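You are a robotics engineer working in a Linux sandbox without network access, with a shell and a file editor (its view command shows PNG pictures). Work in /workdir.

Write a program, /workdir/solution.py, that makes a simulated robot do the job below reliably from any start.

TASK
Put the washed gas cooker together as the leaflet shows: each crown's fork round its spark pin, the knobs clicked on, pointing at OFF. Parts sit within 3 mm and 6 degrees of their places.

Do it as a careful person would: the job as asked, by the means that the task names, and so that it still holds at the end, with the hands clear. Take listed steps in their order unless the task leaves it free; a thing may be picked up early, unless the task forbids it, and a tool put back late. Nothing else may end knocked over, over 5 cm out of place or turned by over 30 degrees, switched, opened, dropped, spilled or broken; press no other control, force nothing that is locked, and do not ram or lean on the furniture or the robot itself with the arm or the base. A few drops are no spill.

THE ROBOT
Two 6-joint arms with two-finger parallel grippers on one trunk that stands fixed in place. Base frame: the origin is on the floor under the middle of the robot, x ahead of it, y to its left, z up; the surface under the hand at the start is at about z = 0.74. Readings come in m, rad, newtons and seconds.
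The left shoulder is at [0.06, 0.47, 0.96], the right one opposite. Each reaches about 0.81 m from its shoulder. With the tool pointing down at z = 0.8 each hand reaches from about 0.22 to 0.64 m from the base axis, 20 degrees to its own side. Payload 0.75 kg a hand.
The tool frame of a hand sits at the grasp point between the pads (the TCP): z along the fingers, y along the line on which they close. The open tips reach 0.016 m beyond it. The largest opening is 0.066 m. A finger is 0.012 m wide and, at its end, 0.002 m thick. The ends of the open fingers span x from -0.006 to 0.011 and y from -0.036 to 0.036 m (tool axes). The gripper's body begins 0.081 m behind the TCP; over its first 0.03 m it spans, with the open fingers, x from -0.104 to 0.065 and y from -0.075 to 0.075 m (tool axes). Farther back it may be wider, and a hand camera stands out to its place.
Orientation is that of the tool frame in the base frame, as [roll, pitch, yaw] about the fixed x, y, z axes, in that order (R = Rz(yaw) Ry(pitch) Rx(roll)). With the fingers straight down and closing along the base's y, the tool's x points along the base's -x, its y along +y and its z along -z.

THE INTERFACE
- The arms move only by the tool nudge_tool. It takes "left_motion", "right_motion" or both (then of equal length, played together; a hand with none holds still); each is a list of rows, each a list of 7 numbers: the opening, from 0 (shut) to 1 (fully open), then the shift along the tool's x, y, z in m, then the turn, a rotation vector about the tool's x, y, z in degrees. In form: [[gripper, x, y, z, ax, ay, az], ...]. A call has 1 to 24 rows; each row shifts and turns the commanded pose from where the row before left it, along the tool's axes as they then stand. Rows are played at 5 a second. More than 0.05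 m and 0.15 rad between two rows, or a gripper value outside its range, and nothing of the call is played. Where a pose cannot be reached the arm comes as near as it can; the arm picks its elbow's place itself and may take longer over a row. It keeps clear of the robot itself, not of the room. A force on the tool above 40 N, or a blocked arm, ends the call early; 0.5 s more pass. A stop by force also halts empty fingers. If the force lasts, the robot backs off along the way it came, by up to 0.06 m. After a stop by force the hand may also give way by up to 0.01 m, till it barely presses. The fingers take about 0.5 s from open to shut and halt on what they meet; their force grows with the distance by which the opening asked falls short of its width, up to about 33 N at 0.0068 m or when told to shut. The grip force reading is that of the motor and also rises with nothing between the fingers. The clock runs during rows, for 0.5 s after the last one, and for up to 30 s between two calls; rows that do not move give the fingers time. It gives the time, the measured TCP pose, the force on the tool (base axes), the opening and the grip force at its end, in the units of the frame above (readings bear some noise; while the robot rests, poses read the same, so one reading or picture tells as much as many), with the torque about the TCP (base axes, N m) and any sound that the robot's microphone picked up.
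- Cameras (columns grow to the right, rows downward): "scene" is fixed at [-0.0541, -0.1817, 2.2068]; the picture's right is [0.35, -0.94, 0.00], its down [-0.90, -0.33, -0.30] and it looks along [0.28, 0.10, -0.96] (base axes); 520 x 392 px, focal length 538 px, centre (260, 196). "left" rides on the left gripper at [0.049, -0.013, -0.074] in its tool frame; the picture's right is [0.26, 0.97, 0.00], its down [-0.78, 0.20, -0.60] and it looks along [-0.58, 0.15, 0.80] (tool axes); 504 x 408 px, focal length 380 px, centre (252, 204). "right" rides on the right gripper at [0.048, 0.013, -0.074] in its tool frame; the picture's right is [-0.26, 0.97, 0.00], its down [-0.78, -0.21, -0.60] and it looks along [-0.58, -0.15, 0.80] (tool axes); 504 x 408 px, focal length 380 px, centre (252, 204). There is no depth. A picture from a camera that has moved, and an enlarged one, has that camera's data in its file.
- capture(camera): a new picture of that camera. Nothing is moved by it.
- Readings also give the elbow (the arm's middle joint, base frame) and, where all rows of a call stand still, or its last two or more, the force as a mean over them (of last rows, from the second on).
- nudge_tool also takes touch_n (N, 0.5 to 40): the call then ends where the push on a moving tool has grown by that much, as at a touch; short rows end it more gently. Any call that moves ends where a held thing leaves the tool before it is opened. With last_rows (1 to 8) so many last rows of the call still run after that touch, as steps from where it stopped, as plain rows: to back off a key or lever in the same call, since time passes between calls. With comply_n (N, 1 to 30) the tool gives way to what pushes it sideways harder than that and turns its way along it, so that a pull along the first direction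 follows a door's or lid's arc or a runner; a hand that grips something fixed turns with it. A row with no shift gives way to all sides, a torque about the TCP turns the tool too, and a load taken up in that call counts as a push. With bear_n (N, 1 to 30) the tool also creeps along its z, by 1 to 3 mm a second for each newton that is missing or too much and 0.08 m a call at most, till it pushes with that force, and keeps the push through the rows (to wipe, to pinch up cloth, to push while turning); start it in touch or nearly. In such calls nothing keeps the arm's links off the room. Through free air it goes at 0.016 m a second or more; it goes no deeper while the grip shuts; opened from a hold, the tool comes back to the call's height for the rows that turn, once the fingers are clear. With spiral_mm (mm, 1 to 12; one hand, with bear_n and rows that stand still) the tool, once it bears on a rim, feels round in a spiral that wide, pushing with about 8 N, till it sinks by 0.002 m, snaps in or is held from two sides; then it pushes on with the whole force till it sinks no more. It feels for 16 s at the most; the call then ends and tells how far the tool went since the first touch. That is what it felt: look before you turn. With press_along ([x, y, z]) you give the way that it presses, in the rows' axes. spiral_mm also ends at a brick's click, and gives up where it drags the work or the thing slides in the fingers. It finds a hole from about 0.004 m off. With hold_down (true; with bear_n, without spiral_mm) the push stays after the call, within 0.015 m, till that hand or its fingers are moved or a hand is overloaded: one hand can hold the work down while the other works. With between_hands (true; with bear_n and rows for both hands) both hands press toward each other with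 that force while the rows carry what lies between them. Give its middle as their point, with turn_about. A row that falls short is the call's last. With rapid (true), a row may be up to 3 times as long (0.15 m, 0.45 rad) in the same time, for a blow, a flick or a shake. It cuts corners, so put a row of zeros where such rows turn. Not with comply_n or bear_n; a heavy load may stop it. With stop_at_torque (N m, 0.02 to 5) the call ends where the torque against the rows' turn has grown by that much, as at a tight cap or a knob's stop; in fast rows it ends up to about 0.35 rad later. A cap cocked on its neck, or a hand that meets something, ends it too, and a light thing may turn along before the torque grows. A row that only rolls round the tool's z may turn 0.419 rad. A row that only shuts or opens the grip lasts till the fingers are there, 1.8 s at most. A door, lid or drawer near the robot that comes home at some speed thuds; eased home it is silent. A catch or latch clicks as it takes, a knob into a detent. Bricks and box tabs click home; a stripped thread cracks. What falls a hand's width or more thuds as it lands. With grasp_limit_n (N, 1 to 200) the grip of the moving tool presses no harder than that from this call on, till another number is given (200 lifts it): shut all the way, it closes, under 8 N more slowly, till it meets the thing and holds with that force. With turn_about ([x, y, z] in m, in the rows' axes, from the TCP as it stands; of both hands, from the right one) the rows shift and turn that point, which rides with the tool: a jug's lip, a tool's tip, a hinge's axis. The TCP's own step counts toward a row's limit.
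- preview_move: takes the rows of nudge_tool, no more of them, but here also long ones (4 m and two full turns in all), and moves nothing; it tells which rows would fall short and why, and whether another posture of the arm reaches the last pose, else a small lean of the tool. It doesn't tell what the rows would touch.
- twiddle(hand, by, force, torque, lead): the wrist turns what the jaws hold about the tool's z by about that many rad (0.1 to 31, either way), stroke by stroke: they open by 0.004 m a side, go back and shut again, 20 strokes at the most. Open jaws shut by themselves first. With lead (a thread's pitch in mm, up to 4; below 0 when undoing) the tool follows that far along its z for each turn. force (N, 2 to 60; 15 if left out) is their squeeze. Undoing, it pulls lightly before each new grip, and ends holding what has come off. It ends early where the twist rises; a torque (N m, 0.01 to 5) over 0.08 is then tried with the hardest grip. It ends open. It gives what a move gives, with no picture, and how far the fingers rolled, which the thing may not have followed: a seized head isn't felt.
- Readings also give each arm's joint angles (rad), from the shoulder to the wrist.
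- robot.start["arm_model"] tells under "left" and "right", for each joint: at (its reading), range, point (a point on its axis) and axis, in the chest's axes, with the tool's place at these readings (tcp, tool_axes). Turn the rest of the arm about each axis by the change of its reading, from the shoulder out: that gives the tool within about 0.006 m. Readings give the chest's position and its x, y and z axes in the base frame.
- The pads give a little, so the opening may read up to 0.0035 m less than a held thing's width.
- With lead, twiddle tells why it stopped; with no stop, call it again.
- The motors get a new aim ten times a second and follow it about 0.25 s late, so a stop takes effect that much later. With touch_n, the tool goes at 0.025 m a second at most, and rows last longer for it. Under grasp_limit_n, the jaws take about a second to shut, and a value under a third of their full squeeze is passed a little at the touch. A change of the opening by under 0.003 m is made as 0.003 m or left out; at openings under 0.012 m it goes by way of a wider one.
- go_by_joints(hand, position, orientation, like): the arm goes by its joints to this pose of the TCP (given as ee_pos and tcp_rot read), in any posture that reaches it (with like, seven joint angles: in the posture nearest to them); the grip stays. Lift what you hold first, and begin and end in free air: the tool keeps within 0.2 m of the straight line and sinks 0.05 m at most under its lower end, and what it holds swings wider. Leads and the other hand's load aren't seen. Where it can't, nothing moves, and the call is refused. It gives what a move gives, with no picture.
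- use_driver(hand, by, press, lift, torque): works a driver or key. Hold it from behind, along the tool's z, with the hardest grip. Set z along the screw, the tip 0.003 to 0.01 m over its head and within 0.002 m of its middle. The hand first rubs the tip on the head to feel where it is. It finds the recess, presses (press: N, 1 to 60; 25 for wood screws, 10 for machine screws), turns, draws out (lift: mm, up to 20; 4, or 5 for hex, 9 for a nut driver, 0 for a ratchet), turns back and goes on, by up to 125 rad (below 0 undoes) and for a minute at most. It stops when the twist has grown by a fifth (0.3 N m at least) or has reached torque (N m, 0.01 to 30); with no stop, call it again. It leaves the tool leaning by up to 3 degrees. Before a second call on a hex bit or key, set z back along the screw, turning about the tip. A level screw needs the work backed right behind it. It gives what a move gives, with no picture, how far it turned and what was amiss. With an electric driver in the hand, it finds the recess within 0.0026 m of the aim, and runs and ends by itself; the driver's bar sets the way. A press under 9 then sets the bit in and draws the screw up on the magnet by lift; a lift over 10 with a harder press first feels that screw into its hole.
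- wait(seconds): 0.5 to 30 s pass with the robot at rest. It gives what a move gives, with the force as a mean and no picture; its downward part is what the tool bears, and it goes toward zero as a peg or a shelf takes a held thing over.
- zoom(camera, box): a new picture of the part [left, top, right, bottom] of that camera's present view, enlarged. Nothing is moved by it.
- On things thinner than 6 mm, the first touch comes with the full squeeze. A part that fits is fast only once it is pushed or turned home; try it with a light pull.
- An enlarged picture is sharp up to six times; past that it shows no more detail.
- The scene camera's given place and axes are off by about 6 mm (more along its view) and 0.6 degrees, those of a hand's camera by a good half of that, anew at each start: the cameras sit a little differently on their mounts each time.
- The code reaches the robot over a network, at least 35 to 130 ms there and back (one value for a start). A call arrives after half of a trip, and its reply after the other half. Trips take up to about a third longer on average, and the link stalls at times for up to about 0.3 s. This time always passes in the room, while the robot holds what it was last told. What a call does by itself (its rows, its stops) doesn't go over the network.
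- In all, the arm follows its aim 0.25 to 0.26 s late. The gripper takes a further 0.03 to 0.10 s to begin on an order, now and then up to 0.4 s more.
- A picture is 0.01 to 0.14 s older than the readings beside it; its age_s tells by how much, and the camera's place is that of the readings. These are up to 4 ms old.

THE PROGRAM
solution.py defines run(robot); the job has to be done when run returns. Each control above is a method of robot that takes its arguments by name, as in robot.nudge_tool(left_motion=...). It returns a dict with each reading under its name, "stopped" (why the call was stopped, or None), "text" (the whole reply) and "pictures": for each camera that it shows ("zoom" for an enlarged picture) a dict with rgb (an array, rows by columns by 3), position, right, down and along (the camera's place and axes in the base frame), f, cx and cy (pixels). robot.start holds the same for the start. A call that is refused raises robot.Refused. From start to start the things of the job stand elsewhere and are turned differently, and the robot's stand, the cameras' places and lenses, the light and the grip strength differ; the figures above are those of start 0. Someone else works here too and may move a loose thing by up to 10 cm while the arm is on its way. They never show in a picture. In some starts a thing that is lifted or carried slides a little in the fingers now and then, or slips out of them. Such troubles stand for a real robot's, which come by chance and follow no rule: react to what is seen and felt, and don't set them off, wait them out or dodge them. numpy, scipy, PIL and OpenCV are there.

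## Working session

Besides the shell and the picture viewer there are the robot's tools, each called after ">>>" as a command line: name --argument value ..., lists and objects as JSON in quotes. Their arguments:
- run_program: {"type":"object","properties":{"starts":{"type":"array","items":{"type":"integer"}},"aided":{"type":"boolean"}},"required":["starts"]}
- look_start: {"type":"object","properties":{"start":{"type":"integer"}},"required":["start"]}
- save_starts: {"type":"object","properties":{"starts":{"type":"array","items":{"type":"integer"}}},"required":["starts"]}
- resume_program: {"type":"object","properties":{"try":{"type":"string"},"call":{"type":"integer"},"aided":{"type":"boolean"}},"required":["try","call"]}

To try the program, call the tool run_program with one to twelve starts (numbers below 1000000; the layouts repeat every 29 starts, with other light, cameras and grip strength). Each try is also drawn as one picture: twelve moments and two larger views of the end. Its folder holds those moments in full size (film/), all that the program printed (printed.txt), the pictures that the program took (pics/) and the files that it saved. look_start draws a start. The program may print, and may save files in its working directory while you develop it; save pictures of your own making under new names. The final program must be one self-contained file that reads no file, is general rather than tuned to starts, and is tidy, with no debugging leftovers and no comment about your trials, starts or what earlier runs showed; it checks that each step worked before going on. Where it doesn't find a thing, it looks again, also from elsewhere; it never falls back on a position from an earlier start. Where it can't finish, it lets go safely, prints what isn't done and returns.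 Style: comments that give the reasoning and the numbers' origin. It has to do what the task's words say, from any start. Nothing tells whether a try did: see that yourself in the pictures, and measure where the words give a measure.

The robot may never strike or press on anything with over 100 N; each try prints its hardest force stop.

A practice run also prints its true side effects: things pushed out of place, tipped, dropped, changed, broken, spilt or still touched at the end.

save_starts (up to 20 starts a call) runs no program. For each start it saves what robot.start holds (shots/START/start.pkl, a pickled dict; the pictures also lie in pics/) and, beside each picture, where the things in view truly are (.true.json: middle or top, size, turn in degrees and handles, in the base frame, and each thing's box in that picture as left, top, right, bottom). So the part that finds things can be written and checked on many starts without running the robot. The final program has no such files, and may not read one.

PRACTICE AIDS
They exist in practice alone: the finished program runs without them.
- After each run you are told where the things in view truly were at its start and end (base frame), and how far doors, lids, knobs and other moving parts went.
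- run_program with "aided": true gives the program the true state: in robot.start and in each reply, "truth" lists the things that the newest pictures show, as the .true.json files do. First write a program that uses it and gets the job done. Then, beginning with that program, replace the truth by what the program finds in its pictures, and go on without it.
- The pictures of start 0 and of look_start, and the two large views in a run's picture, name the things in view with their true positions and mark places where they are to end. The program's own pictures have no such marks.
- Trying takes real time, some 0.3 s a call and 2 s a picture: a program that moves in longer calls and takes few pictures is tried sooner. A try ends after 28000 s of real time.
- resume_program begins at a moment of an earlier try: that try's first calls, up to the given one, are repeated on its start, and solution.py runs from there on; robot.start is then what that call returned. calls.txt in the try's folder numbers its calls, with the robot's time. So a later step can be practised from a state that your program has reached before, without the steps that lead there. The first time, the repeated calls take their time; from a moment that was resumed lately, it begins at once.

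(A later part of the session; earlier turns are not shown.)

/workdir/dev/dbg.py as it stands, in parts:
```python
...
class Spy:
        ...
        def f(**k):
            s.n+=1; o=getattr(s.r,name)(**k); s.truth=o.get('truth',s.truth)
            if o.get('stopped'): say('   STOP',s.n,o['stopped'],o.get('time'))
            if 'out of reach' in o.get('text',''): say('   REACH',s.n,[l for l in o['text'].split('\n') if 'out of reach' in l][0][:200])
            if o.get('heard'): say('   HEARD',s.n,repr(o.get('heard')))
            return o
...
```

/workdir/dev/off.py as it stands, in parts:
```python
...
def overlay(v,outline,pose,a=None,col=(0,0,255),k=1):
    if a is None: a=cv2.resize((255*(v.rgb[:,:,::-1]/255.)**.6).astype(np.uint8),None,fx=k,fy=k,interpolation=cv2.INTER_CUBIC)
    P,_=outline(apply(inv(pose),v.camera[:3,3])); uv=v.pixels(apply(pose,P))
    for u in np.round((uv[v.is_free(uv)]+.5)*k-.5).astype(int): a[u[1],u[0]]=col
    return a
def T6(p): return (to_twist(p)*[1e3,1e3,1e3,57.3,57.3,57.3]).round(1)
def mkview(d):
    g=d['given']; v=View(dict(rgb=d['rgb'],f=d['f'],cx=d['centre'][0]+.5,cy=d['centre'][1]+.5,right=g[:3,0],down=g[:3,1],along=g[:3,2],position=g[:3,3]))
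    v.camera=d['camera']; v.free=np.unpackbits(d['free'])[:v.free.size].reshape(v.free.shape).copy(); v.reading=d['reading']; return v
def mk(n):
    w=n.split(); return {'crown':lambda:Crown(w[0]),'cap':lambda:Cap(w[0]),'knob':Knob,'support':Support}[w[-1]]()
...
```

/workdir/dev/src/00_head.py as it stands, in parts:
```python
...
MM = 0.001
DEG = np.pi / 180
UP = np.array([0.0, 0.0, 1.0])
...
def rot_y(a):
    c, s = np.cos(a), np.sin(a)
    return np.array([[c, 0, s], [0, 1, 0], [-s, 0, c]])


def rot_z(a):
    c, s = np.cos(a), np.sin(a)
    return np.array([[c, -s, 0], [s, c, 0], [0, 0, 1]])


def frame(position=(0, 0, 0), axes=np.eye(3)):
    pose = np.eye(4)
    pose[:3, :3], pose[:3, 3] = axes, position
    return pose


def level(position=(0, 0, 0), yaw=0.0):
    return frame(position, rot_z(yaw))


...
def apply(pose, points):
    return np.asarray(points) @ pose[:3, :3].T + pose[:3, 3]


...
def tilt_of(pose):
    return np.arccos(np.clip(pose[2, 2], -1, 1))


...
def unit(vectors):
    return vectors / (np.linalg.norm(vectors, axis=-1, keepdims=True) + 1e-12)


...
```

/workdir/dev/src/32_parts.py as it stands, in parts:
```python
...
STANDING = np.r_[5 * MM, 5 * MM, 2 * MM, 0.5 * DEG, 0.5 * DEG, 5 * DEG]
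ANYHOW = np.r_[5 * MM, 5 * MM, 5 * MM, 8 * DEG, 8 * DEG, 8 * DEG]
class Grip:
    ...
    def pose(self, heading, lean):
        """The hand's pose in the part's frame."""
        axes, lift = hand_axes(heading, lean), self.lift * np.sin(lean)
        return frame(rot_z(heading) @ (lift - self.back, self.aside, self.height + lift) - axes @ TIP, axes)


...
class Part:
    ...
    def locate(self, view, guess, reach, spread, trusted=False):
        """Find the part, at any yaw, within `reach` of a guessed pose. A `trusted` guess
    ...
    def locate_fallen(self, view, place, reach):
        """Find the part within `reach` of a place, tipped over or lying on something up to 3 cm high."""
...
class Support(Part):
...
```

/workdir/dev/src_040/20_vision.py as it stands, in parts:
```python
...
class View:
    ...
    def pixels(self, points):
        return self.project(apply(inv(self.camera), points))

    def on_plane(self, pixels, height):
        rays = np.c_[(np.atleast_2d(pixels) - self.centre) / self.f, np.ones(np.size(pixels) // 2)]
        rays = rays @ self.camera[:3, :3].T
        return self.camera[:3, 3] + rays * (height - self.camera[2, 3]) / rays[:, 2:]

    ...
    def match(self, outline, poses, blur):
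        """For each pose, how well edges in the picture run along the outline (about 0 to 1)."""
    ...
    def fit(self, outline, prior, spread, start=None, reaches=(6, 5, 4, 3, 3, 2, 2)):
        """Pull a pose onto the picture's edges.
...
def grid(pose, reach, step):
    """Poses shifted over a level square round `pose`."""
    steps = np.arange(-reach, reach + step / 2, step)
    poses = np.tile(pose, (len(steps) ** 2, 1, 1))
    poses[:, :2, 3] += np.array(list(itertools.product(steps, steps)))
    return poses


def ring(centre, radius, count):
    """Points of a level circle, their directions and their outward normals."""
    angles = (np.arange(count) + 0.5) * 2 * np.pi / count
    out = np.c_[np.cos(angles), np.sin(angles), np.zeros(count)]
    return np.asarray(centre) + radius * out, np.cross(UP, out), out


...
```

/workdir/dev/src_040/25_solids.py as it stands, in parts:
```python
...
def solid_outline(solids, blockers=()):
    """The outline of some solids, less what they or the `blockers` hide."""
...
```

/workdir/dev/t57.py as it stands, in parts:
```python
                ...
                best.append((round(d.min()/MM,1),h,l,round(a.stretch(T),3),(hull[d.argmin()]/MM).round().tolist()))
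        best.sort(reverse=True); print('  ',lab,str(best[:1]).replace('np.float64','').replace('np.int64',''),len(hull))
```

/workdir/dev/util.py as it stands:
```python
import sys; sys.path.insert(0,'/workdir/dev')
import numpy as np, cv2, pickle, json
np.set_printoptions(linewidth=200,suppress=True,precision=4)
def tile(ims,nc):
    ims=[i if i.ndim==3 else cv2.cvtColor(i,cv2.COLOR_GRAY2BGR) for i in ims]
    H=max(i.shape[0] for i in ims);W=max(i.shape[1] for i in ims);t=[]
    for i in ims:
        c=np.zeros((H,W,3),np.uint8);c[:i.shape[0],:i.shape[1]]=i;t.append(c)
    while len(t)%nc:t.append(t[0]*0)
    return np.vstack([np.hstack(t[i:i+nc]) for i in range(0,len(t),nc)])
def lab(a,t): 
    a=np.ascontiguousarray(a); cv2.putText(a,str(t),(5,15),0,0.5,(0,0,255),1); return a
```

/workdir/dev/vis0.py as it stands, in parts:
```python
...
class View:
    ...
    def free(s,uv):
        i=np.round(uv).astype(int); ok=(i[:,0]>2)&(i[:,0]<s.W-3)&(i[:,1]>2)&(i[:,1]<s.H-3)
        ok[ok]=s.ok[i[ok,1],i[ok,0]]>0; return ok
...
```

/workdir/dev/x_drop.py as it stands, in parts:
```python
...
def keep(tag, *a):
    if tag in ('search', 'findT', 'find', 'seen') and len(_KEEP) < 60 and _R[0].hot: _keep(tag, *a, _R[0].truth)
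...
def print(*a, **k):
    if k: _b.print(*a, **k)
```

```bash
cd /workdir/dev; cat > t81.py <<'EOF'
from off import *
def load(run): return pickle.load(open(sorted(glob.glob(f'/workdir/runs/{run}'))[-1]+'/keep.pkl','rb'))
ims=[]
for run,ks in (('043_start10',[0,1,12]),('043_start15',[1,2,4,15,16])):
    K=load(run)
    for k in ks:
        tag,a=K[k]
        if tag=='search': d=a[0]; name=a[1]
        else: d=a[4]; name=a[1]
        v=mkview(d); p=mk(name)
        tr=[x for x in a[-1] if x.get('tilt',0)>20][0]
        place=np.array(tr['centre'])+[.008,-.008,0]; place[2]=0.795
        t=time.time(); f=p.locate_fallen(v,place,20*MM); t=time.time()-t
        s=p.locate(v,level(place),20*MM,STANDING)
        print(run,k,tag,'fallen',T6(f.pose),'tilt',round(tilt_of(f.pose)/DEG),round(f.share,2),round(f.hits),'standing',round(s.share,2),round(s.hits),'mid',apply(f.pose,UP*p.height/2).round(3),tr['centre'],round(t,1))
        im=overlay(v,p.outline,f.pose,k=2); c=(v.pixels(f.pose[:3,3])*2).astype(int)
        im=cv2.copyMakeBorder(im,200,200,200,200,0)[c[1]+40:c[1]+360,c[0]+40:c[0]+360]
        if im.shape[:2]==(320,320): ims.append(im)
while len(ims)%4: ims.append(ims[0]*0)
cv2.imwrite('a.png',np.vstack([np.hstack(ims[i:i+4]) for i in range(0,len(ims),4)]))
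EOF
python t81.py
```

```text
043_start10 0 search fallen [348.1 -99.3 799.4  15.6  36.3 111.2] tilt 33 0.67 252 standing 0.35 146 mid [ 0.353 -0.096  0.808] [0.351, -0.087, 0.81] 2.3
043_start10 1 search fallen [352.  -91.3 810.7 -38.1  -6.5  13.5] tilt 39 0.42 40 standing 0.42 45 mid [ 0.35  -0.085  0.819] [0.351, -0.087, 0.81] 1.6
043_start10 12 find fallen [353.5 -90.  801.9  18.5 -18.8 112.9] tilt 22 0.43 114 standing 0.32 123 mid [ 0.354 -0.094  0.812] [0.351, -0.087, 0.81] 3.1
043_start15 1 find fallen [304.1 -85.9 794.3  17.1   6.  106. ] tilt 16 0.36 121 standing 0.33 129 mid [ 0.307 -0.087  0.804] [0.308, -0.084, 0.809] 3.4
043_start15 2 search fallen [296.6 -89.7 778.3   4.5  15.3 113.1] tilt 13 0.4 167 standing 0.34 140 mid [ 0.298 -0.088  0.789] [0.3, -0.086, 0.809] 2.1
043_start15 4 find fallen [302.5 -92.  795.5 -25.9   9.7 110.4] tilt 23 0.37 126 standing 0.3 124 mid [ 0.3   -0.089  0.805] [0.3, -0.086, 0.809] 4.2
043_start15 15 find fallen [293.9 -94.5 797.1   5.9  38.1 103.5] tilt 33 0.68 271 standing 0.36 140 mid [ 0.298 -0.09   0.806] [0.3, -0.086, 0.809] 3.5
043_start15 16 find fallen [293.7 -93.4 796.9   7.   38.2 105.2] tilt 33 0.62 254 standing 0.41 169 mid [ 0.298 -0.089  0.806] [0.3, -0.086, 0.809] 3.7
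```

View /workdir/dev/a.png

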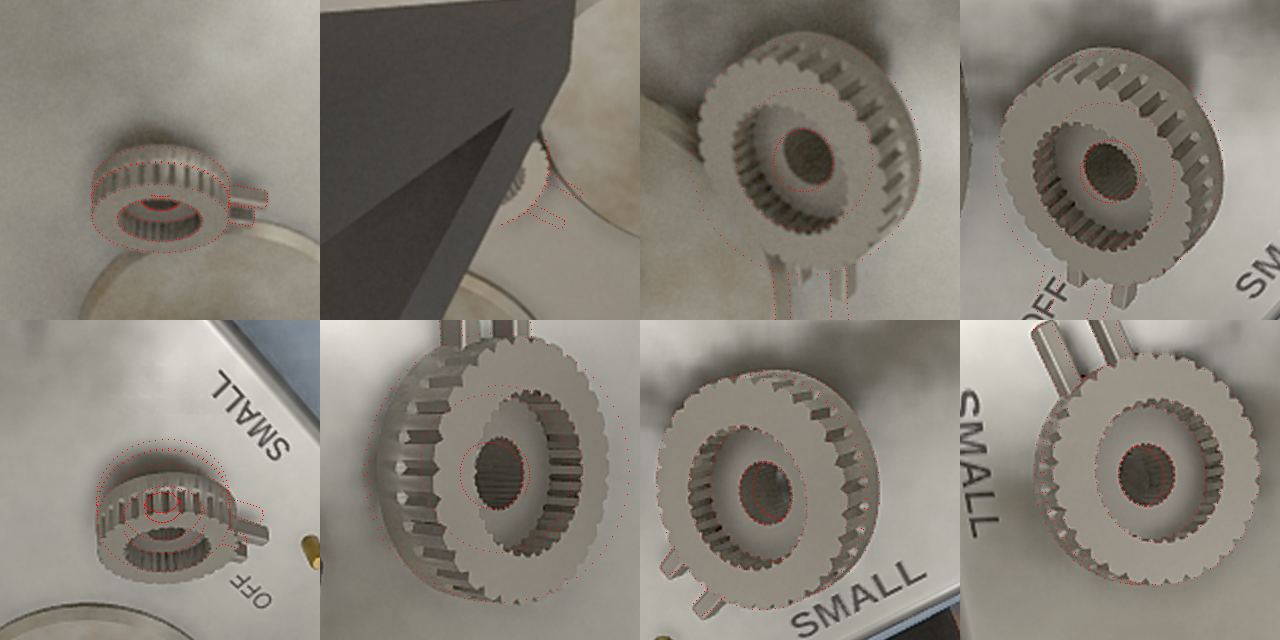

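```bash
cd /workdir/dev; cat > t82.py <<'EOF'
from off import *
def load(run): return pickle.load(open(sorted(glob.glob(f'/workdir/runs/{run}'))[-1]+'/keep.pkl','rb'))
def fallen(self, view, place, reach, bl=1.2, nh=12, lifts=(0,15*MM), top=8, wide=(3,2.5,2,1.5,1,1)):
    centred, peaks = solid_outline(self.solids[:self.round_solids]), []
    scale = view.scale(frame(place))
    blur, sight = max(2, round(bl * MM * scale)), unit(view.camera[:3, 3] - place)
    body = np.vstack([self.corners, ring((0, 0, 0), self.foot, 12)[0]]) - UP * self.height / 2
    for tilt, heading, nearer in itertools.product(self.tilts, np.arange(nh) * 2*np.pi/nh, lifts):
        axes = rot_z(heading) @ rot_y(tilt)
        pose = frame(place - UP * (body @ axes[2]).min() + nearer * sight, axes) @ frame(-UP * self.height / 2)
        guesses = grid(pose, reach, blur / scale)
        scores = view.match(centred, guesses, blur)
        peaks.append((scores.max(), guesses[scores.argmax()]))
    peaks.sort(key=lambda peak: -peak[0])
    out=[]
    for _,pose in peaks[:top]:
        f=view.fit(centred,pose,ANYHOW,reaches=[max(2,round(w*blur)) for w in wide])
        out.append(view.fit(centred,f.pose,ANYHOW))
    best=max(out,key=lambda f:f.merit)
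    return self.locate(view, best.pose, 2 * MM, ANYHOW)
if __name__=='__main__':
  C=[]
  for run,ks in (('043_start10',[0,12]),('043_start15',[1,2,4,15,16])):
    K=load(run)
    for k in ks:
        tag,a=K[k]; d=a[0] if tag=='search' else a[4]
        tr=[x for x in a[-1] if x.get('tilt',0)>20][0]
        C.append((mkview(d),mk(a[1]),np.r_[np.array(tr['centre'][:2])+[.008,-.008],.795]))
  for kw in (dict(),dict(bl=.8),dict(bl=1.6),dict(wide=(2,1.5,1,1)),dict(nh=18),dict(lifts=(0,8*MM,16*MM)),dict(top=16),dict(nh=24,bl=.8,top=12,wide=(2,1.5,1,1))):
    t=time.time(); r=[fallen(p,v,pl,20*MM,**kw) for v,p,pl in C]
    print(kw,[(round(f.share,2),round(tilt_of(f.pose)/DEG)) for f in r],round((time.time()-t)/len(C),1))
EOF
python t82.py | sed 's/np.float64//g'
```

```text
{} [((0.67), 33), ((0.62), 33), ((0.41), 22), ((0.42), 11), ((0.32), 26), ((0.67), 33), ((0.59), 33)] 3.0
{'bl': 0.8} [((0.67), 33), ((0.62), 33), ((0.42), 22), ((0.42), 11), ((0.35), 28), ((0.4), 19), ((0.63), 20)] 5.1
{'bl': 1.6} [((0.67), 33), ((0.62), 33), ((0.41), 22), ((0.42), 11), ((0.34), 27), ((0.41), 21), ((0.59), 33)] 2.3
{'wide': (2, 1.5, 1, 1)} [((0.67), 33), ((0.62), 33), ((0.41), 22), ((0.42), 11), ((0.36), 29), ((0.67), 33), ((0.6), 33)] 3.1
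{'nh': 18} [((0.68), 33), ((0.41), 23), ((0.41), 22), ((0.42), 11), ((0.32), 25), ((0.67), 33), ((0.59), 33)] 4.5
{'lifts': (0, 0.008, 0.016)} [((0.67), 33), ((0.41), 23), ((0.37), 22), ((0.42), 11), ((0.31), 26), ((0.67), 33), ((0.6), 33)] 4.4
{'top': 16} [((0.67), 33), ((0.62), 33), ((0.37), 22), ((0.42), 11), ((0.32), 23), ((0.66), 33), ((0.59), 33)] 3.5
{'nh': 24, 'bl': 0.8, 'top': 12, 'wide': (2, 1.5, 1, 1)} [((0.67), 33), ((0.62), 33), ((0.41), 22), ((0.42), 11), ((0.3), 22), ((0.66), 33), ((0.62), 33)] 10.1
```

```bash
cd /workdir/dev; cat src/25_solids.py; cat > t83.py <<'EOF'
from t82 import *
K=load('043_start15'); ims=[]
for k in (1,2,4):
    tag,a=K[k]; d=a[0] if tag=='search' else a[4]
    tr=[x for x in a[-1] if x.get('tilt',0)>20][0]; v=mkview(d); p=mk(a[1])
    print(tr)
    centred=solid_outline(p.solids[:2]); res=[]
    for h in np.arange(24)*15*DEG:
      for dz in (-8,-4,0,4,8):
        axes=rot_z(h)@rot_y(33*DEG)
        pose=frame(np.array(tr['centre'])+UP*dz*MM,axes)@frame(-UP*p.height/2)
        g=grid(pose,12*MM,1*MM); s=v.match(centred,g,3); f=v.fit(centred,g[s.argmax()],ANYHOW)
        res.append((f.merit,round(f.share,2),round(s.max(),2),round(h/DEG),dz,f.pose))
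    res.sort(key=lambda r:-r[0])
    for r in res[:4]: print(r[:5],T6(r[5]),tilt_of(r[5])/DEG)
    print(' best match',sorted([r[2] for r in res])[::-1][:10])
    f=res[0][5]; im=overlay(v,centred,f,k=2); c=(v.pixels(f[:3,3])*2).astype(int)
    ims.append(cv2.copyMakeBorder(im,200,200,200,200,0)[c[1]:c[1]+400,c[0]:c[0]+400])
cv2.imwrite('a.png',np.hstack(ims))
EOF
python t83.py | sed 's/np.float[36][24]//g'
```

```text
# ---------------------------------------------------------------- solids

def rim(points, along, a, b, bevel, eye, crease):
    """What shows of a rounded edge between faces with the normals `a` and `b`: its
    silhouette, and with `crease` also the edge itself where both faces are in view."""
    toward = unit(eye - points)
    fa, fb = (a * toward).sum(1, keepdims=True), (b * toward).sum(1, keepdims=True)
    keep = ((fa * fb < 0) | (crease & (fa > 0.15) & (fb > 0.15)))[:, 0]
    return (points + bevel * (unit(abs(fb) * a + abs(fa) * b) - a - b))[keep], along[keep]


class Drum:
    """An upright round solid, hollow if it has a bore. Sizes are given in mm."""

    def __init__(self, radius, low, high, bore=0.0, bevel=0.0, crease=False, count=72):
        self.radius, self.low, self.high, self.bore, self.bevel = np.array([radius, low, high, bore, bevel]) * MM
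        self.crease, self.count = crease, count

    def contains(self, points):
        r, z = np.hypot(points[..., 0], points[..., 1]), points[..., 2]
        return (r < self.radius) & (r >= self.bore) & (z > self.low) & (z < self.high)

    def edges(self, eye):
        found = []
        for radius, side in ((self.radius, 1), (self.bore, -1))[:1 + (self.bore > 0)]:
            for height, face in ((self.high, UP), (self.low, -UP)):
                points, along, out = ring(height * UP, radius, self.count)
                found.append(rim(points, along, side * out, face, self.bevel, eye, False))
                if self.crease:
                    # The wall and its bevel mirror the table, so the visible edge is where the flat face begins.
                    toward = unit(eye - points)
                    keep = np.minimum((side * out * toward).sum(1), toward @ face) > 0.15
                    found.append(((points - side * self.bevel * out)[keep], along[keep]))
        if np.hypot(*eye[:2]) > 2 * self.radius:
            found += rod((self.low + self.bevel) * UP, (self.high - self.bevel) * UP, self.radius, 4, eye)
        return found

    def hulls(self):
        """Convex pieces; a thin ring is cut up, so that its opening stays free."""
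        points = np.stack([ring(z * UP, r, 24)[0] for z in (self.low, self.high) for r in (self.bore, self.radius)], 1)
        if self.bore < 0.8 * self.radius:
            return [points.reshape(-1, 3)]
        return list(np.concatenate([points, np.roll(points, 1, 0)], 1))


class Block:
    """A box between two corners (mm), turned by `yaw` about the thing's axis."""

    def __init__(self, low, high, bevel=0.0, yaw=0.0, step=2.0, crease=False):
        self.bounds, self.bevel, self.axes = np.array([low, high]) * MM, bevel * MM, rot_z(yaw)
        self.crease = crease
        lines = []
        for k, i, j in ((0, 1, 2), (1, 2, 0), (2, 0, 1)):
            for si, sj in itertools.product((0, 1), repeat=2):
                ends = self.bounds.copy()
                ends[:, i], ends[:, j] = self.bounds[si, i], self.bounds[sj, j]
                ends[:, k] += self.bevel, -self.bevel
                points, along = line(*ends, int(round((high[k] - low[k]) / step, 1)) or 1)
                faces = (2 * si - 1) * np.eye(3)[i], (2 * sj - 1) * np.eye(3)[j]
                lines.append(np.stack(np.broadcast_arrays(points, along, *faces)))
        self.lines = np.concatenate(lines, 1) @ self.axes.T

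    def contains(self, points):
        local = points @ self.axes
        return ((local > self.bounds[0]) & (local < self.bounds[1])).all(-1)

    def edges(self, eye):
        return [rim(*self.lines, self.bevel, eye, self.crease)]

    def hulls(self):
        return [np.array(list(itertools.product(*self.bounds.T))) @ self.axes.T]


def solid_outline(solids, blockers=()):
    """The outline of some solids, less what they or the `blockers` hide."""
    def outline(eye):
        points, along = joined([edge for solid in solids for edge in solid.edges(eye)])
        rays = points[:, None] + np.geomspace(3 * MM, 70 * MM, 24)[:, None] * unit(eye - points)[:, None]
        hidden = np.any([solid.contains(rays).any(1) for solid in (*solids, *blockers)], 0)
        return points[~hidden], along[~hidden]
    return outline


{'name': 'small flame crown', 'centre': [0.308, -0.084, 0.809], 'size': [0.042, 0.053, 0.021], 'yaw': 19.0, 'tilt': 33, 'foot_top_z': [0.784, 0.835]}
((119.58278005162038), (0.67), (0.26), 60, 0) [303.1 -93.3 797.5 -12.8  32.6  56.7] 33.52324781351617
((118.43677823524607), (0.67), (0.23), 30, -4) [303.  -93.3 797.5 -18.9  28.2  32.3] 33.53052340336774
((118.19370685900523), (0.67), (0.23), 60, 8) [303.1 -93.4 797.6 -12.8  32.6  56.7] 33.5686063840002
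((117.91228630634222), (0.67), (0.25), 60, -4) [303.1 -93.3 797.5 -12.7  32.6  56.7] 33.520100220515516
 best match [(0.26), (0.25), (0.25), (0.25), (0.25), (0.25), (0.25), (0.25), (0.25), (0.25)]
{'name': 'small flame crown', 'centre': [0.3, -0.086, 0.809], 'size': [0.042, 0.053, 0.021], 'yaw': 14.0, 'tilt': 33, 'foot_top_z': [0.784, 0.835]}
((151.815025242449), (0.81), (0.24), 60, -4) [293.8 -92.7 796.3  -9.2  33.7  55.7] 33.480678620112165
((149.23444695148675), (0.8), (0.24), 30, 0) [293.7 -92.8 796.7 -15.9  30.1  31.3] 33.54851524612767
((148.30559499239027), (0.8), (0.25), 30, 4) [293.6 -92.9 796.9 -15.9  30.1  31.3] 33.60322504795318
((147.66156265340544), (0.79), (0.25), 60, 0) [293.7 -92.8 796.6  -9.2  33.7  55.7] 33.547007895414744
 best match [(0.29), (0.29), (0.29), (0.29), (0.29), (0.29), (0.29), (0.29), (0.29), (0.29)]
{'name': 'small flame crown', 'centre': [0.3, -0.086, 0.809], 'size': [0.042, 0.053, 0.021], 'yaw': 14.0, 'tilt': 33, 'foot_top_z': [0.784, 0.835]}
((108.83342435201382), (0.64), (0.21), 45, 0) [294.  -92.4 797.7 -12.9  31.8  43.6] 33.43648066242482
((108.39683949034693), (0.64), (0.16), 75, -8) [294.1 -92.4 797.6  -5.9  35.   68.1] 33.400612658419526
((108.37495777343022), (0.64), (0.17), 75, -4) [294.  -92.4 797.6  -5.9  35.   68.1] 33.41219422847997
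((108.35472672511642), (0.64), (0.12), 15, 0) [294.  -92.4 797.7 -19.1  27.7  19.1] 33.45236123214526
 best match [(0.23), (0.23), (0.23), (0.21), (0.21), (0.21), (0.21), (0.21), (0.2), (0.2)]
```

View /workdir/dev/a.png

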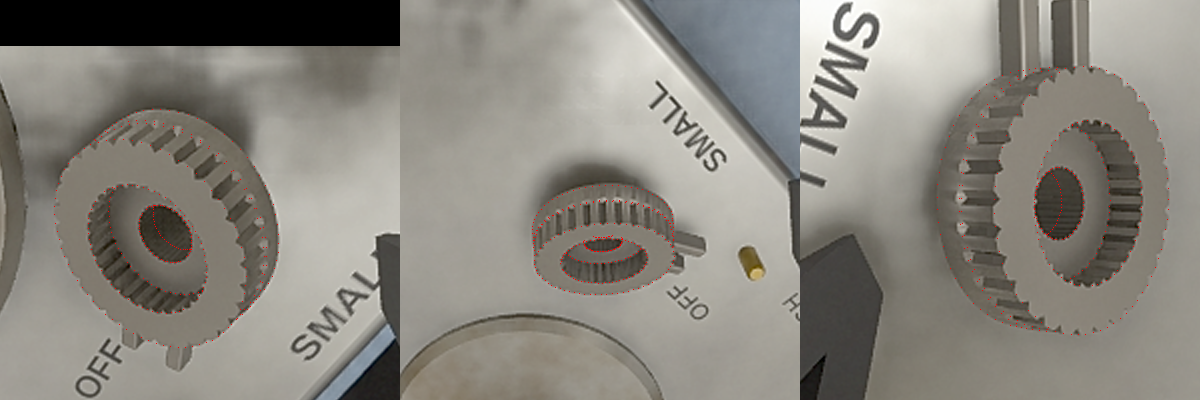

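```bash
cd /workdir/dev; cat > t82.py <<'EOF'
from off import *
def load(run): return pickle.load(open(sorted(glob.glob(f'/workdir/runs/{run}'))[-1]+'/keep.pkl','rb'))
def fallen(self, view, place, reach, bl=0.7, nh=12, lifts=(0,15*MM), reaches=(6,5,4,3,3,2,2)):
    centred, fits = solid_outline(self.solids[:self.round_solids]), []
    scale = view.scale(frame(place))
    blur, sight = max(2, round(bl * MM * scale)), unit(view.camera[:3, 3] - place)
    body = np.vstack([self.corners, ring((0, 0, 0), self.foot, 12)[0]]) - UP * self.height / 2
    for tilt, heading, nearer in itertools.product(self.tilts, np.arange(nh) * 2*np.pi/nh, lifts):
        axes = rot_z(heading) @ rot_y(tilt)
        pose = frame(place - UP * (body @ axes[2]).min() + nearer * sight, axes) @ frame(-UP * self.height / 2)
        guesses = grid(pose, reach, 1.5*blur / scale)
        fits.append(view.fit(centred,guesses[view.match(centred, guesses, blur).argmax()],ANYHOW,reaches=reaches))
    best=max(fits,key=lambda f:f.merit)
    return self.locate(view, best.pose, 2 * MM, ANYHOW)
if __name__=='__main__':
  C=[]
  for run,ks in (('043_start10',[0,12]),('043_start15',[1,2,4,15,16])):
    K=load(run)
    for k in ks:
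        tag,a=K[k]; d=a[0] if tag=='search' else a[4]
        tr=[x for x in a[-1] if x.get('tilt',0)>20][0]
        C.append((mkview(d),mk(a[1]),np.r_[np.array(tr['centre'][:2])+[.008,-.008],.795]))
  for kw in (dict(),dict(bl=.5),dict(bl=1),dict(lifts=(0,)),dict(nh=18),dict(reaches=(8,6,5,4,3,2))):
    t=time.time(); r=[fallen(p,v,pl,20*MM,**kw) for v,p,pl in C]
    print(kw,[(round(f.share,2),round(tilt_of(f.pose)/DEG)) for f in r],round((time.time()-t)/len(C),1))
EOF
python t82.py | sed 's/np.float64//g'
```

```text
{} [((0.68), 33), ((0.62), 33), ((0.66), 34), ((0.77), 34), ((0.62), 33), ((0.66), 33), ((0.6), 33)] 3.5
{'bl': 0.5} [((0.68), 33), ((0.62), 33), ((0.66), 34), ((0.77), 34), ((0.62), 33), ((0.66), 33), ((0.6), 33)] 3.7
{'bl': 1} [((0.68), 33), ((0.62), 33), ((0.66), 34), ((0.77), 34), ((0.62), 33), ((0.66), 33), ((0.6), 33)] 3.5
{'lifts': (0,)} [((0.68), 33), ((0.62), 33), ((0.66), 34), ((0.77), 34), ((0.62), 33), ((0.66), 33), ((0.6), 33)] 1.9
{'nh': 18} [((0.68), 33), ((0.62), 33), ((0.66), 34), ((0.77), 34), ((0.64), 33), ((0.66), 33), ((0.62), 33)] 5.5
{'reaches': (8, 6, 5, 4, 3, 2)} [((0.68), 33), ((0.62), 33), ((0.66), 34), ((0.77), 34), ((0.62), 33), ((0.66), 33), ((0.6), 33)] 3.6
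```

```bash
cd /workdir/dev; cat > t84.py <<'EOF'
from t82 import *
for run,ks in (('040_start89',range(135,250)),('041_start2',range(845,870)),('041_start6',range(768,790))):
    K=load(run); print(run,len(K))
    for k in ks:
        if k>=len(K): break
        tag,a=K[k]
        if tag=='search': print('  ',k,tag,a[1],(a[0]['camera'][:3,3]*1e3).round()) if k<160 or k>240 else 0
        elif isinstance(a[0],int): print('  ',k,tag,a[0],a[1],T6(a[2]),[(x['name'],x['centre'],x['tilt']) for x in (a[-1] or []) if x.get('tilt',0)>5])
    del K
EOF
python t84.py | cut -c1-220 | head -70
```

```text
040_start89 598
   140 search small crown [419. 153. 960.]
   141 seen 15 small crown [593.3 -99.5 732.9  -9.2  14.6 -88.9] [('small flame crown', [0.573, 0.139, 0.759], 29), ('medium flame crown', [0.559, 0.147, 0.752], 29)]
   147 find 16 small crown [ 612.5 -109.7  732.7    0.     0.7 -130.6] [('small flame crown', [0.573, 0.139, 0.759], 29), ('medium flame crown', [0.559, 0.147, 0.752], 29)]
   157 search small crown [ 480. -159.  962.]
   158 seen 17 small crown [ 827.7 -119.   730.1    0.4   -3.7   21.5] [('small flame crown', [0.573, 0.139, 0.759], 29), ('medium flame crown', [0.559, 0.147, 0.752], 29)]
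   200 find 18 medium crown [573.3 134.  733.8   0.3  -1.1 157.7] [('small flame crown', [0.573, 0.139, 0.759], 29), ('medium flame crown', [0.559, 0.147, 0.752], 29)]
   243 search medium crown [460. 195. 962.]
   244 seen 19 medium crown [803.2 156.1 733.1   0.4   0.5  92.4] [('small flame crown', [0.573, 0.139, 0.759], 29), ('medium flame crown', [0.559, 0.147, 0.752], 29)]
041_start2 2320
   851 search pot support [ 326.  209. 1023.]
   854 search pot support [ 304.  253. 1028.]
   857 search pot support [434. 238. 965.]
   860 search pot support [ 322.   77. 1022.]
   863 search pot support [ 182.  274. 1028.]
   866 search pot support [436.  74. 955.]
   869 search pot support [ 202.   88. 1028.]
041_start6 1991
   773 search pot support [ 299.  258. 1024.]
   776 search pot support [ 319.   80. 1022.]
   779 search pot support [433. 239. 971.]
   782 search pot support [434.  80. 955.]
   785 search pot support [ 180.  280. 1030.]
   788 search pot support [ 200.   93. 1023.]
```

```bash
cd /workdir/dev; cat > t85.py <<'EOF'
from t82 import *
S={}
for run,ks in (('040_start89',[140,200,243]),('041_start2',[851,854]),('041_start6',[773,776])):
    K=load(run)
    for k in ks:
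        tag,a=K[k]; S[run,k]=(a[0] if tag=='search' else a[4],a[1])
    del K
pickle.dump(S,open('fallen_views.pkl','wb'))
ims=[]
for (run,k),(d,n) in S.items():
    v=mkview(d); a=(255*(v.rgb[:,:,::-1]/255.)**.6).astype(np.uint8).copy(); a[v.free==0]//=np.array([1,1,2],np.uint8); cv2.putText(a,f'{run} {k}',(5,20),0,.6,(0,0,255),2); ims.append(cv2.resize(a,None,fx=.75,fy=.75))
ims.append(ims[0]*0)
cv2.imwrite('a.png',np.vstack([np.hstack(ims[i:i+4]) for i in (0,4)]))
EOF
python t85.py; grep -a "^DROP pot" /workdir/runs/041_start2/log.txt /workdir/runs/041_start6/log.txt /workdir/runs/043_*/log.txt
```

```text
/workdir/runs/041_start2/log.txt:DROP pot support row 10 at [ 367.  -153.   883.2]
/workdir/runs/041_start2/log.txt:DROP pot support row 9 at [410.8 151.4 878.6]
/workdir/runs/041_start2/log.txt:DROP pot support row 10 at [398.4 190.2 887.1]
/workdir/runs/041_start6/log.txt:DROP pot support row 18 at [337.8 186.  887.4]
/workdir/runs/041_start6/log.txt:DROP pot support row 11 at [425.2 105.4 894. ]
/workdir/runs/041_start6/log.txt:DROP pot support row 9 at [ 343.4 -149.1  891.1]
/workdir/runs/043_start10/log.txt:DROP pot support at [412. -26. 851.] -> ([0.427, -0.018, 0.825], 4)
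/workdir/runs/043_start11/log.txt:DROP pot support at [388. -87. 860.] -> ([0.393, -0.071, 0.825], 4)
/workdir/runs/043_start12/log.txt:DROP pot support at [ 303. -307.  866.] -> None
/workdir/runs/043_start12/log.txt:DROP pot support at [331. 119. 859.] -> None
/workdir/runs/043_start15/log.txt:DROP pot support at [386. 123. 855.] -> ([0.387, 0.141, 0.825], 4)
/workdir/runs/043_start16/log.txt:DROP pot support at [413.  59. 860.] -> ([0.424, 0.073, 0.825], 4)
/workdir/runs/043_start2/log.txt:DROP pot support at [367.  24. 857.] -> ([0.378, 0.045, 0.825], 4)
```

View /workdir/dev/a.png

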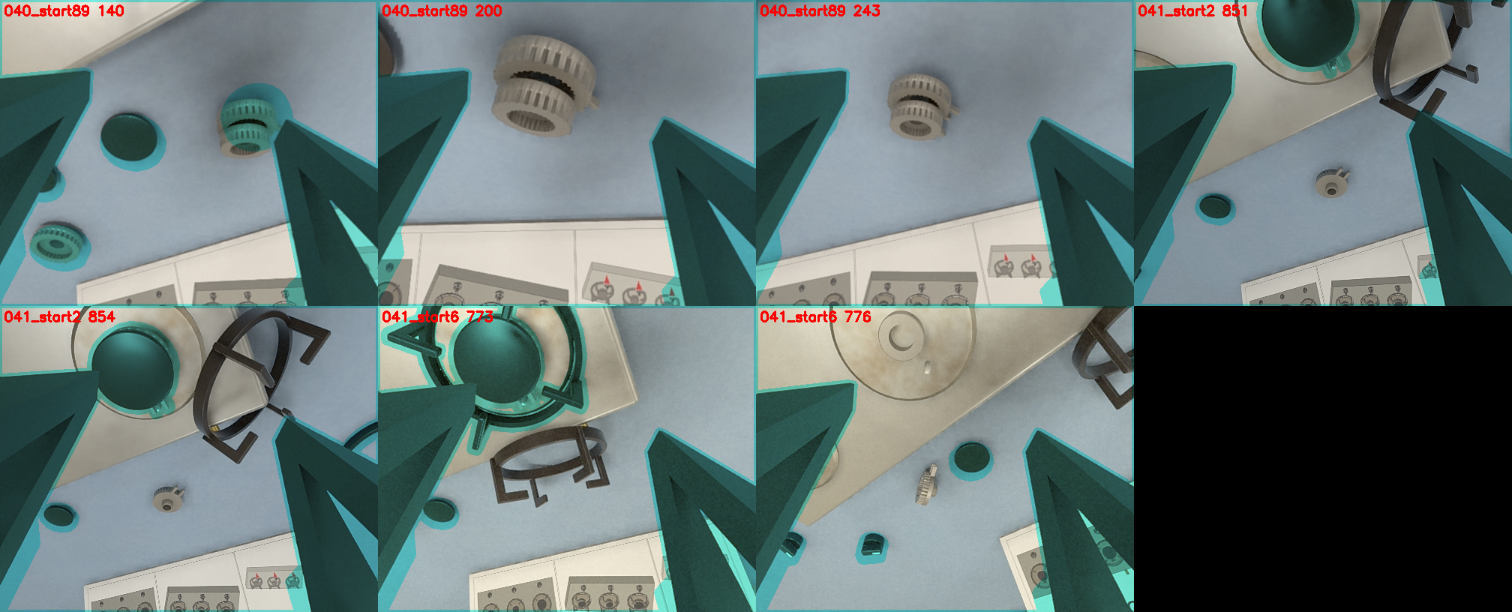

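```bash
cd /workdir/dev; cat > t86.py <<'EOF'
from t82 import *
S=pickle.load(open('fallen_views.pkl','rb')); ims=[]
Support.tilts=np.array([10,22,34,46])*DEG
for key,name,px,z in ((('040_start89',140),'small crown',(330,185),.735),(('040_start89',200),'small crown',(215,150),.735),(('040_start89',200),'medium crown',(225,90),.735),(('040_start89',243),'small crown',(215,165),.735),(('040_start89',243),'medium crown',(215,125),.735),
                   (('041_start2',854),'pot support',(340,100),.76),(('041_start6',773),'pot support',(225,205),.75),(('040_start89',243),'large crown',(215,125),.735),(('040_start89',243),'small crown',(115,205),.735),(('040_start89',243),'knob',(215,125),.735),(('040_start89',243),'small cap',(215,125),.735),(('041_start2',854),'knob',(130,90),.795)):
    v=mkview(S[key][0]); p=mk(name)
    if key==('040_start89',140): v.free[100:220,280:365]=1
    place=v.on_plane(np.array(px,float),z+.012)[0]; place[2]=z
    t=time.time(); f=fallen(p,v,place,30*MM)
    print(key,name,T6(f.pose),round(tilt_of(f.pose)/DEG),round(f.share,2),round(f.hits),round(f.merit),round(time.time()-t,1))
    ims.append(cv2.resize(overlay(v,p.outline,f.pose),None,fx=.75,fy=.75,interpolation=cv2.INTER_AREA))
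cv2.imwrite('a.png',np.vstack([np.hstack(ims[i:i+4]) for i in (0,4,8)]))
EOF
python t86.py
```

```text
('040_start89', 140) small crown [556.3 139.4 749.2  17.2  24.3  14.5] 30 0.58 182 73 3.9
('040_start89', 200) small crown [556.4 139.5 749.6  16.8  23.9  14.4] 29 0.6 178 75 5.6
('040_start89', 200) medium crown [556.9 144.  751.1  -1.3  34.7 -60.7] 33 0.35 105 1 6.6
('040_start89', 243) small crown [556.1 139.3 750.1  16.9  24.5  13.3] 30 0.64 214 97 4.1
('040_start89', 243) medium crown [558.9 140.9 745.4  15.8  31.4   4.8] 35 0.4 128 17 4.0
('041_start2', 854) pot support [414.8 254.4 795.7 -17.1  38.9  64.4] 40 0.38 152 11 2.5
('041_start6', 773) pot support [430.2 177.7 798.8  -0.3  35.    1.9] 35 0.36 158 3 2.4
('040_start89', 243) large crown [ 558.8  136.8  744.    -2.    -2.2 -138.9] 2 0.34 145 -6 4.6
('040_start89', 243) small crown [587.9  55.4 744.9  21.9 -29.8 104.9] 32 0.0 1 -112 3.2
('040_start89', 243) knob [556.7 133.1 759.7 -16.6  34.6 -79.2] 35 0.29 52 -11 1.4
('040_start89', 243) small cap [568.5 132.8 747.4   8.5  33.8 -28.9] 35 0.68 54 26 1.1
('041_start2', 854) knob [376.3 153.9 808.2  10.6  68.5 -94.2] 61 0.43 24 5 1.3
```

View /workdir/dev/a.png

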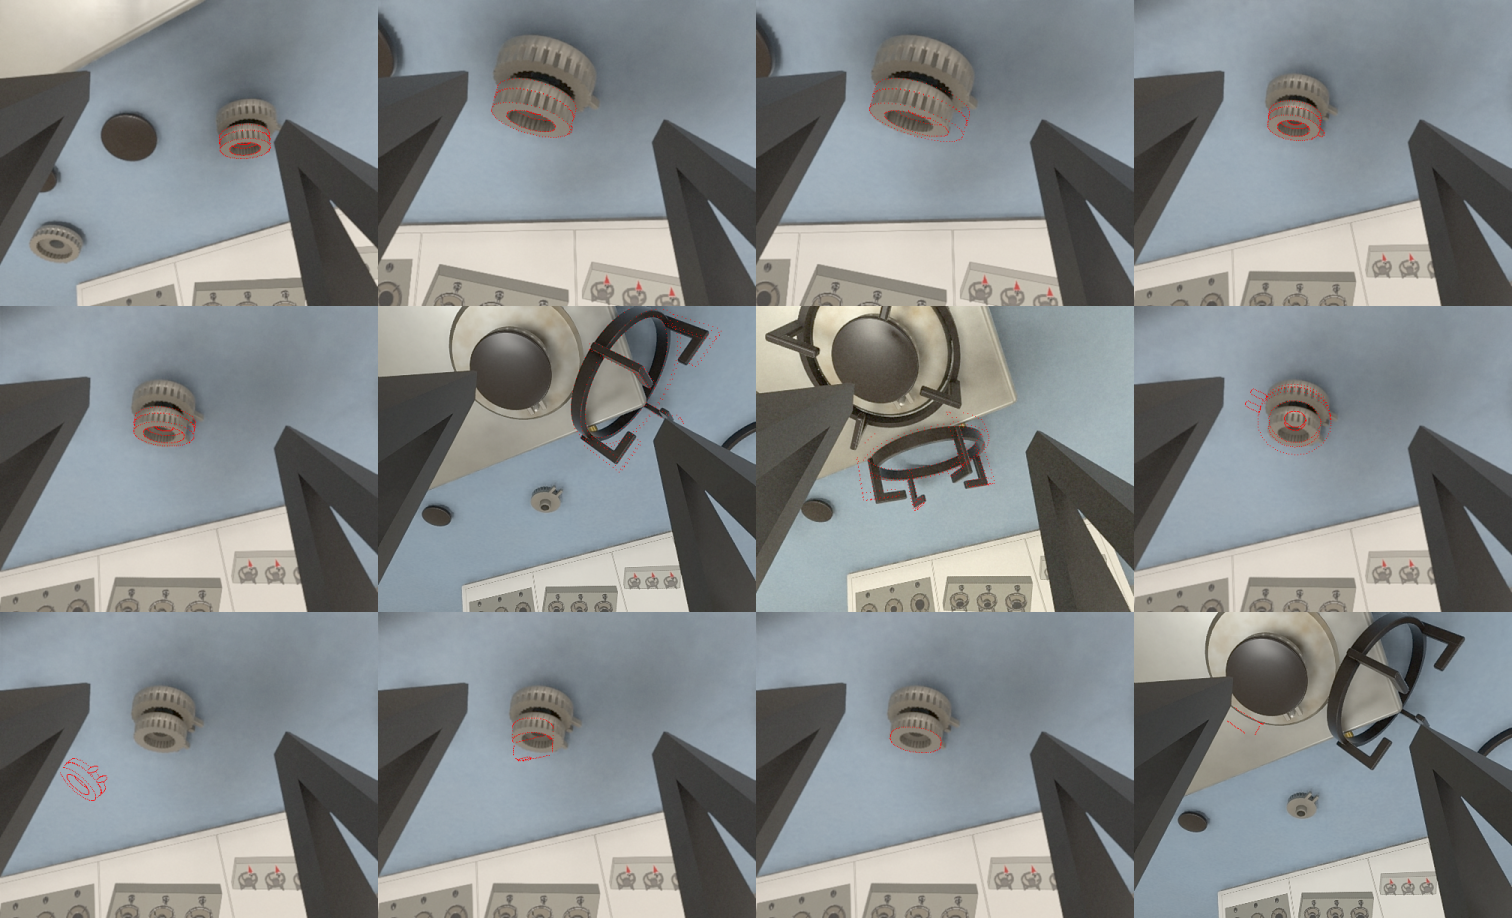

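```bash
cd /workdir/runs; for r in 034 035 036 037 038 039 040; do n=$(ls -d ${r}_* 2>/dev/null| wc -l); echo "run $r n=$n: $(grep -a -h "^TROUBLE" ${r}_*/log.txt | cut -c9-70 | sort | uniq -c | tr '\n' ';')"; done; grep -a -h "^DROP" 043_*/log.txt | sed 's/at .*->//' | awk '{print $2,$3,$NF}' | sed 's/ (\[.* / /' | sort | uniq -c; grep -a -h "STOP" 0{36,37,38,39,40}_*/log.txt | cut -d' ' -f6-14 | sort | uniq -c | sort -rn | head
```

```text
run 034 n=4:       1 knob the left arm stopped: stopped in row 11 (left hand): the ;      1 large cap the left arm stopped: stopped in row 4 (left hand): ;      3 medium cap it is not where it was;      1 pot support it is not where it was;      2 pot support the left arm stopped: stopped in row 4 (left hand);      1 pot support the right arm stopped: stopped in row 4 (right han;      1 small cap the left arm stopped: stopped in row 4 (left hand): ;
run 035 n=1: 
run 036 n=6:       6 knob it is not where it was;     10 knob no grasp reaches it;      1 knob the fingers did not close on it;      1 medium cap it is not where it was;      1 medium cap the hand came down on something;      1 pot support the left arm stopped: stopped in row 5 (left hand);
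run 037 n=12:       7 large cap no grasp reaches it;      1 large cap the fingers did not close on it;      1 large crown it is not where it was;      2 large crown the fingers did not close on it;      1 large crown the right arm stopped: stopped in row 9 (right han;      1 medium crown the left arm stopped: stopped in row 1 (left hand;      1 pot support it is not where it was;      1 pot support the left arm stopped: stopped in row 4 (left hand);      1 pot support the left arm stopped: stopped in row 5 (left hand);      1 small cap it is not where it was;
run 038 n=6:       1 knob the fingers did not close on it;      1 knob the right arm stopped: stopped in row 1 (right hand): the;      1 medium cap the right arm stopped: stopped in row 1 (right hand;      1 medium crown the fingers did not close on it;      1 medium crown the right arm stopped: stopped in row 4 (right ha;
run 039 n=12:       1 large cap the right arm stopped: stopped in row 4 (right hand);      1 large crown the left arm stopped: stopped in row 4 (left hand);      1 medium cap the right arm stopped: stopped in row 4 (right hand;      1 medium crown the left arm stopped: stopped in row 4 (left hand;      1 pot support it is not where it was;      1 pot support the fingers did not close on it;      1 small cap the fingers did not close on it;      1 small crown it is not where it was;
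run 040 n=12:       1 knob it is not where it was;      1 large cap it is not where it was;      1 medium cap the right arm stopped: stopped in row 9 (right hand;      1 medium crown it is not where it was;      7 medium crown no grasp reaches it;      1 pot support the left arm stopped: stopped in row 4 (left hand);      3 small crown it is not where it was;      6 small crown no grasp reaches it;      1 small crown the left arm stopped: stopped in row 9 (left hand);
      8 knob 0)
      2 knob 90)
      2 knob None None
      4 large cap 0)
      1 large cap 10)
      3 large crown 0)
      5 medium crown 0)
      1 medium crown 6)
      5 pot support 4)
      2 pot support None
      1 small crown 0)
      2 small crown 33)
      4 stopped in row 4 (left hand): the held thing
      3 stopped in row 4 (right hand): the held thing
      2 stopped in row 9 (right hand): the held thing
      2 stopped in row 5 (left hand): the held thing
      2 stopped in row 1 (right hand): the force on
      1 stopped in row 9 (left hand): the held thing
      1 stopped in row 1 (left hand): the held thing
      1 stopped in row 1 (left hand): the force on
```

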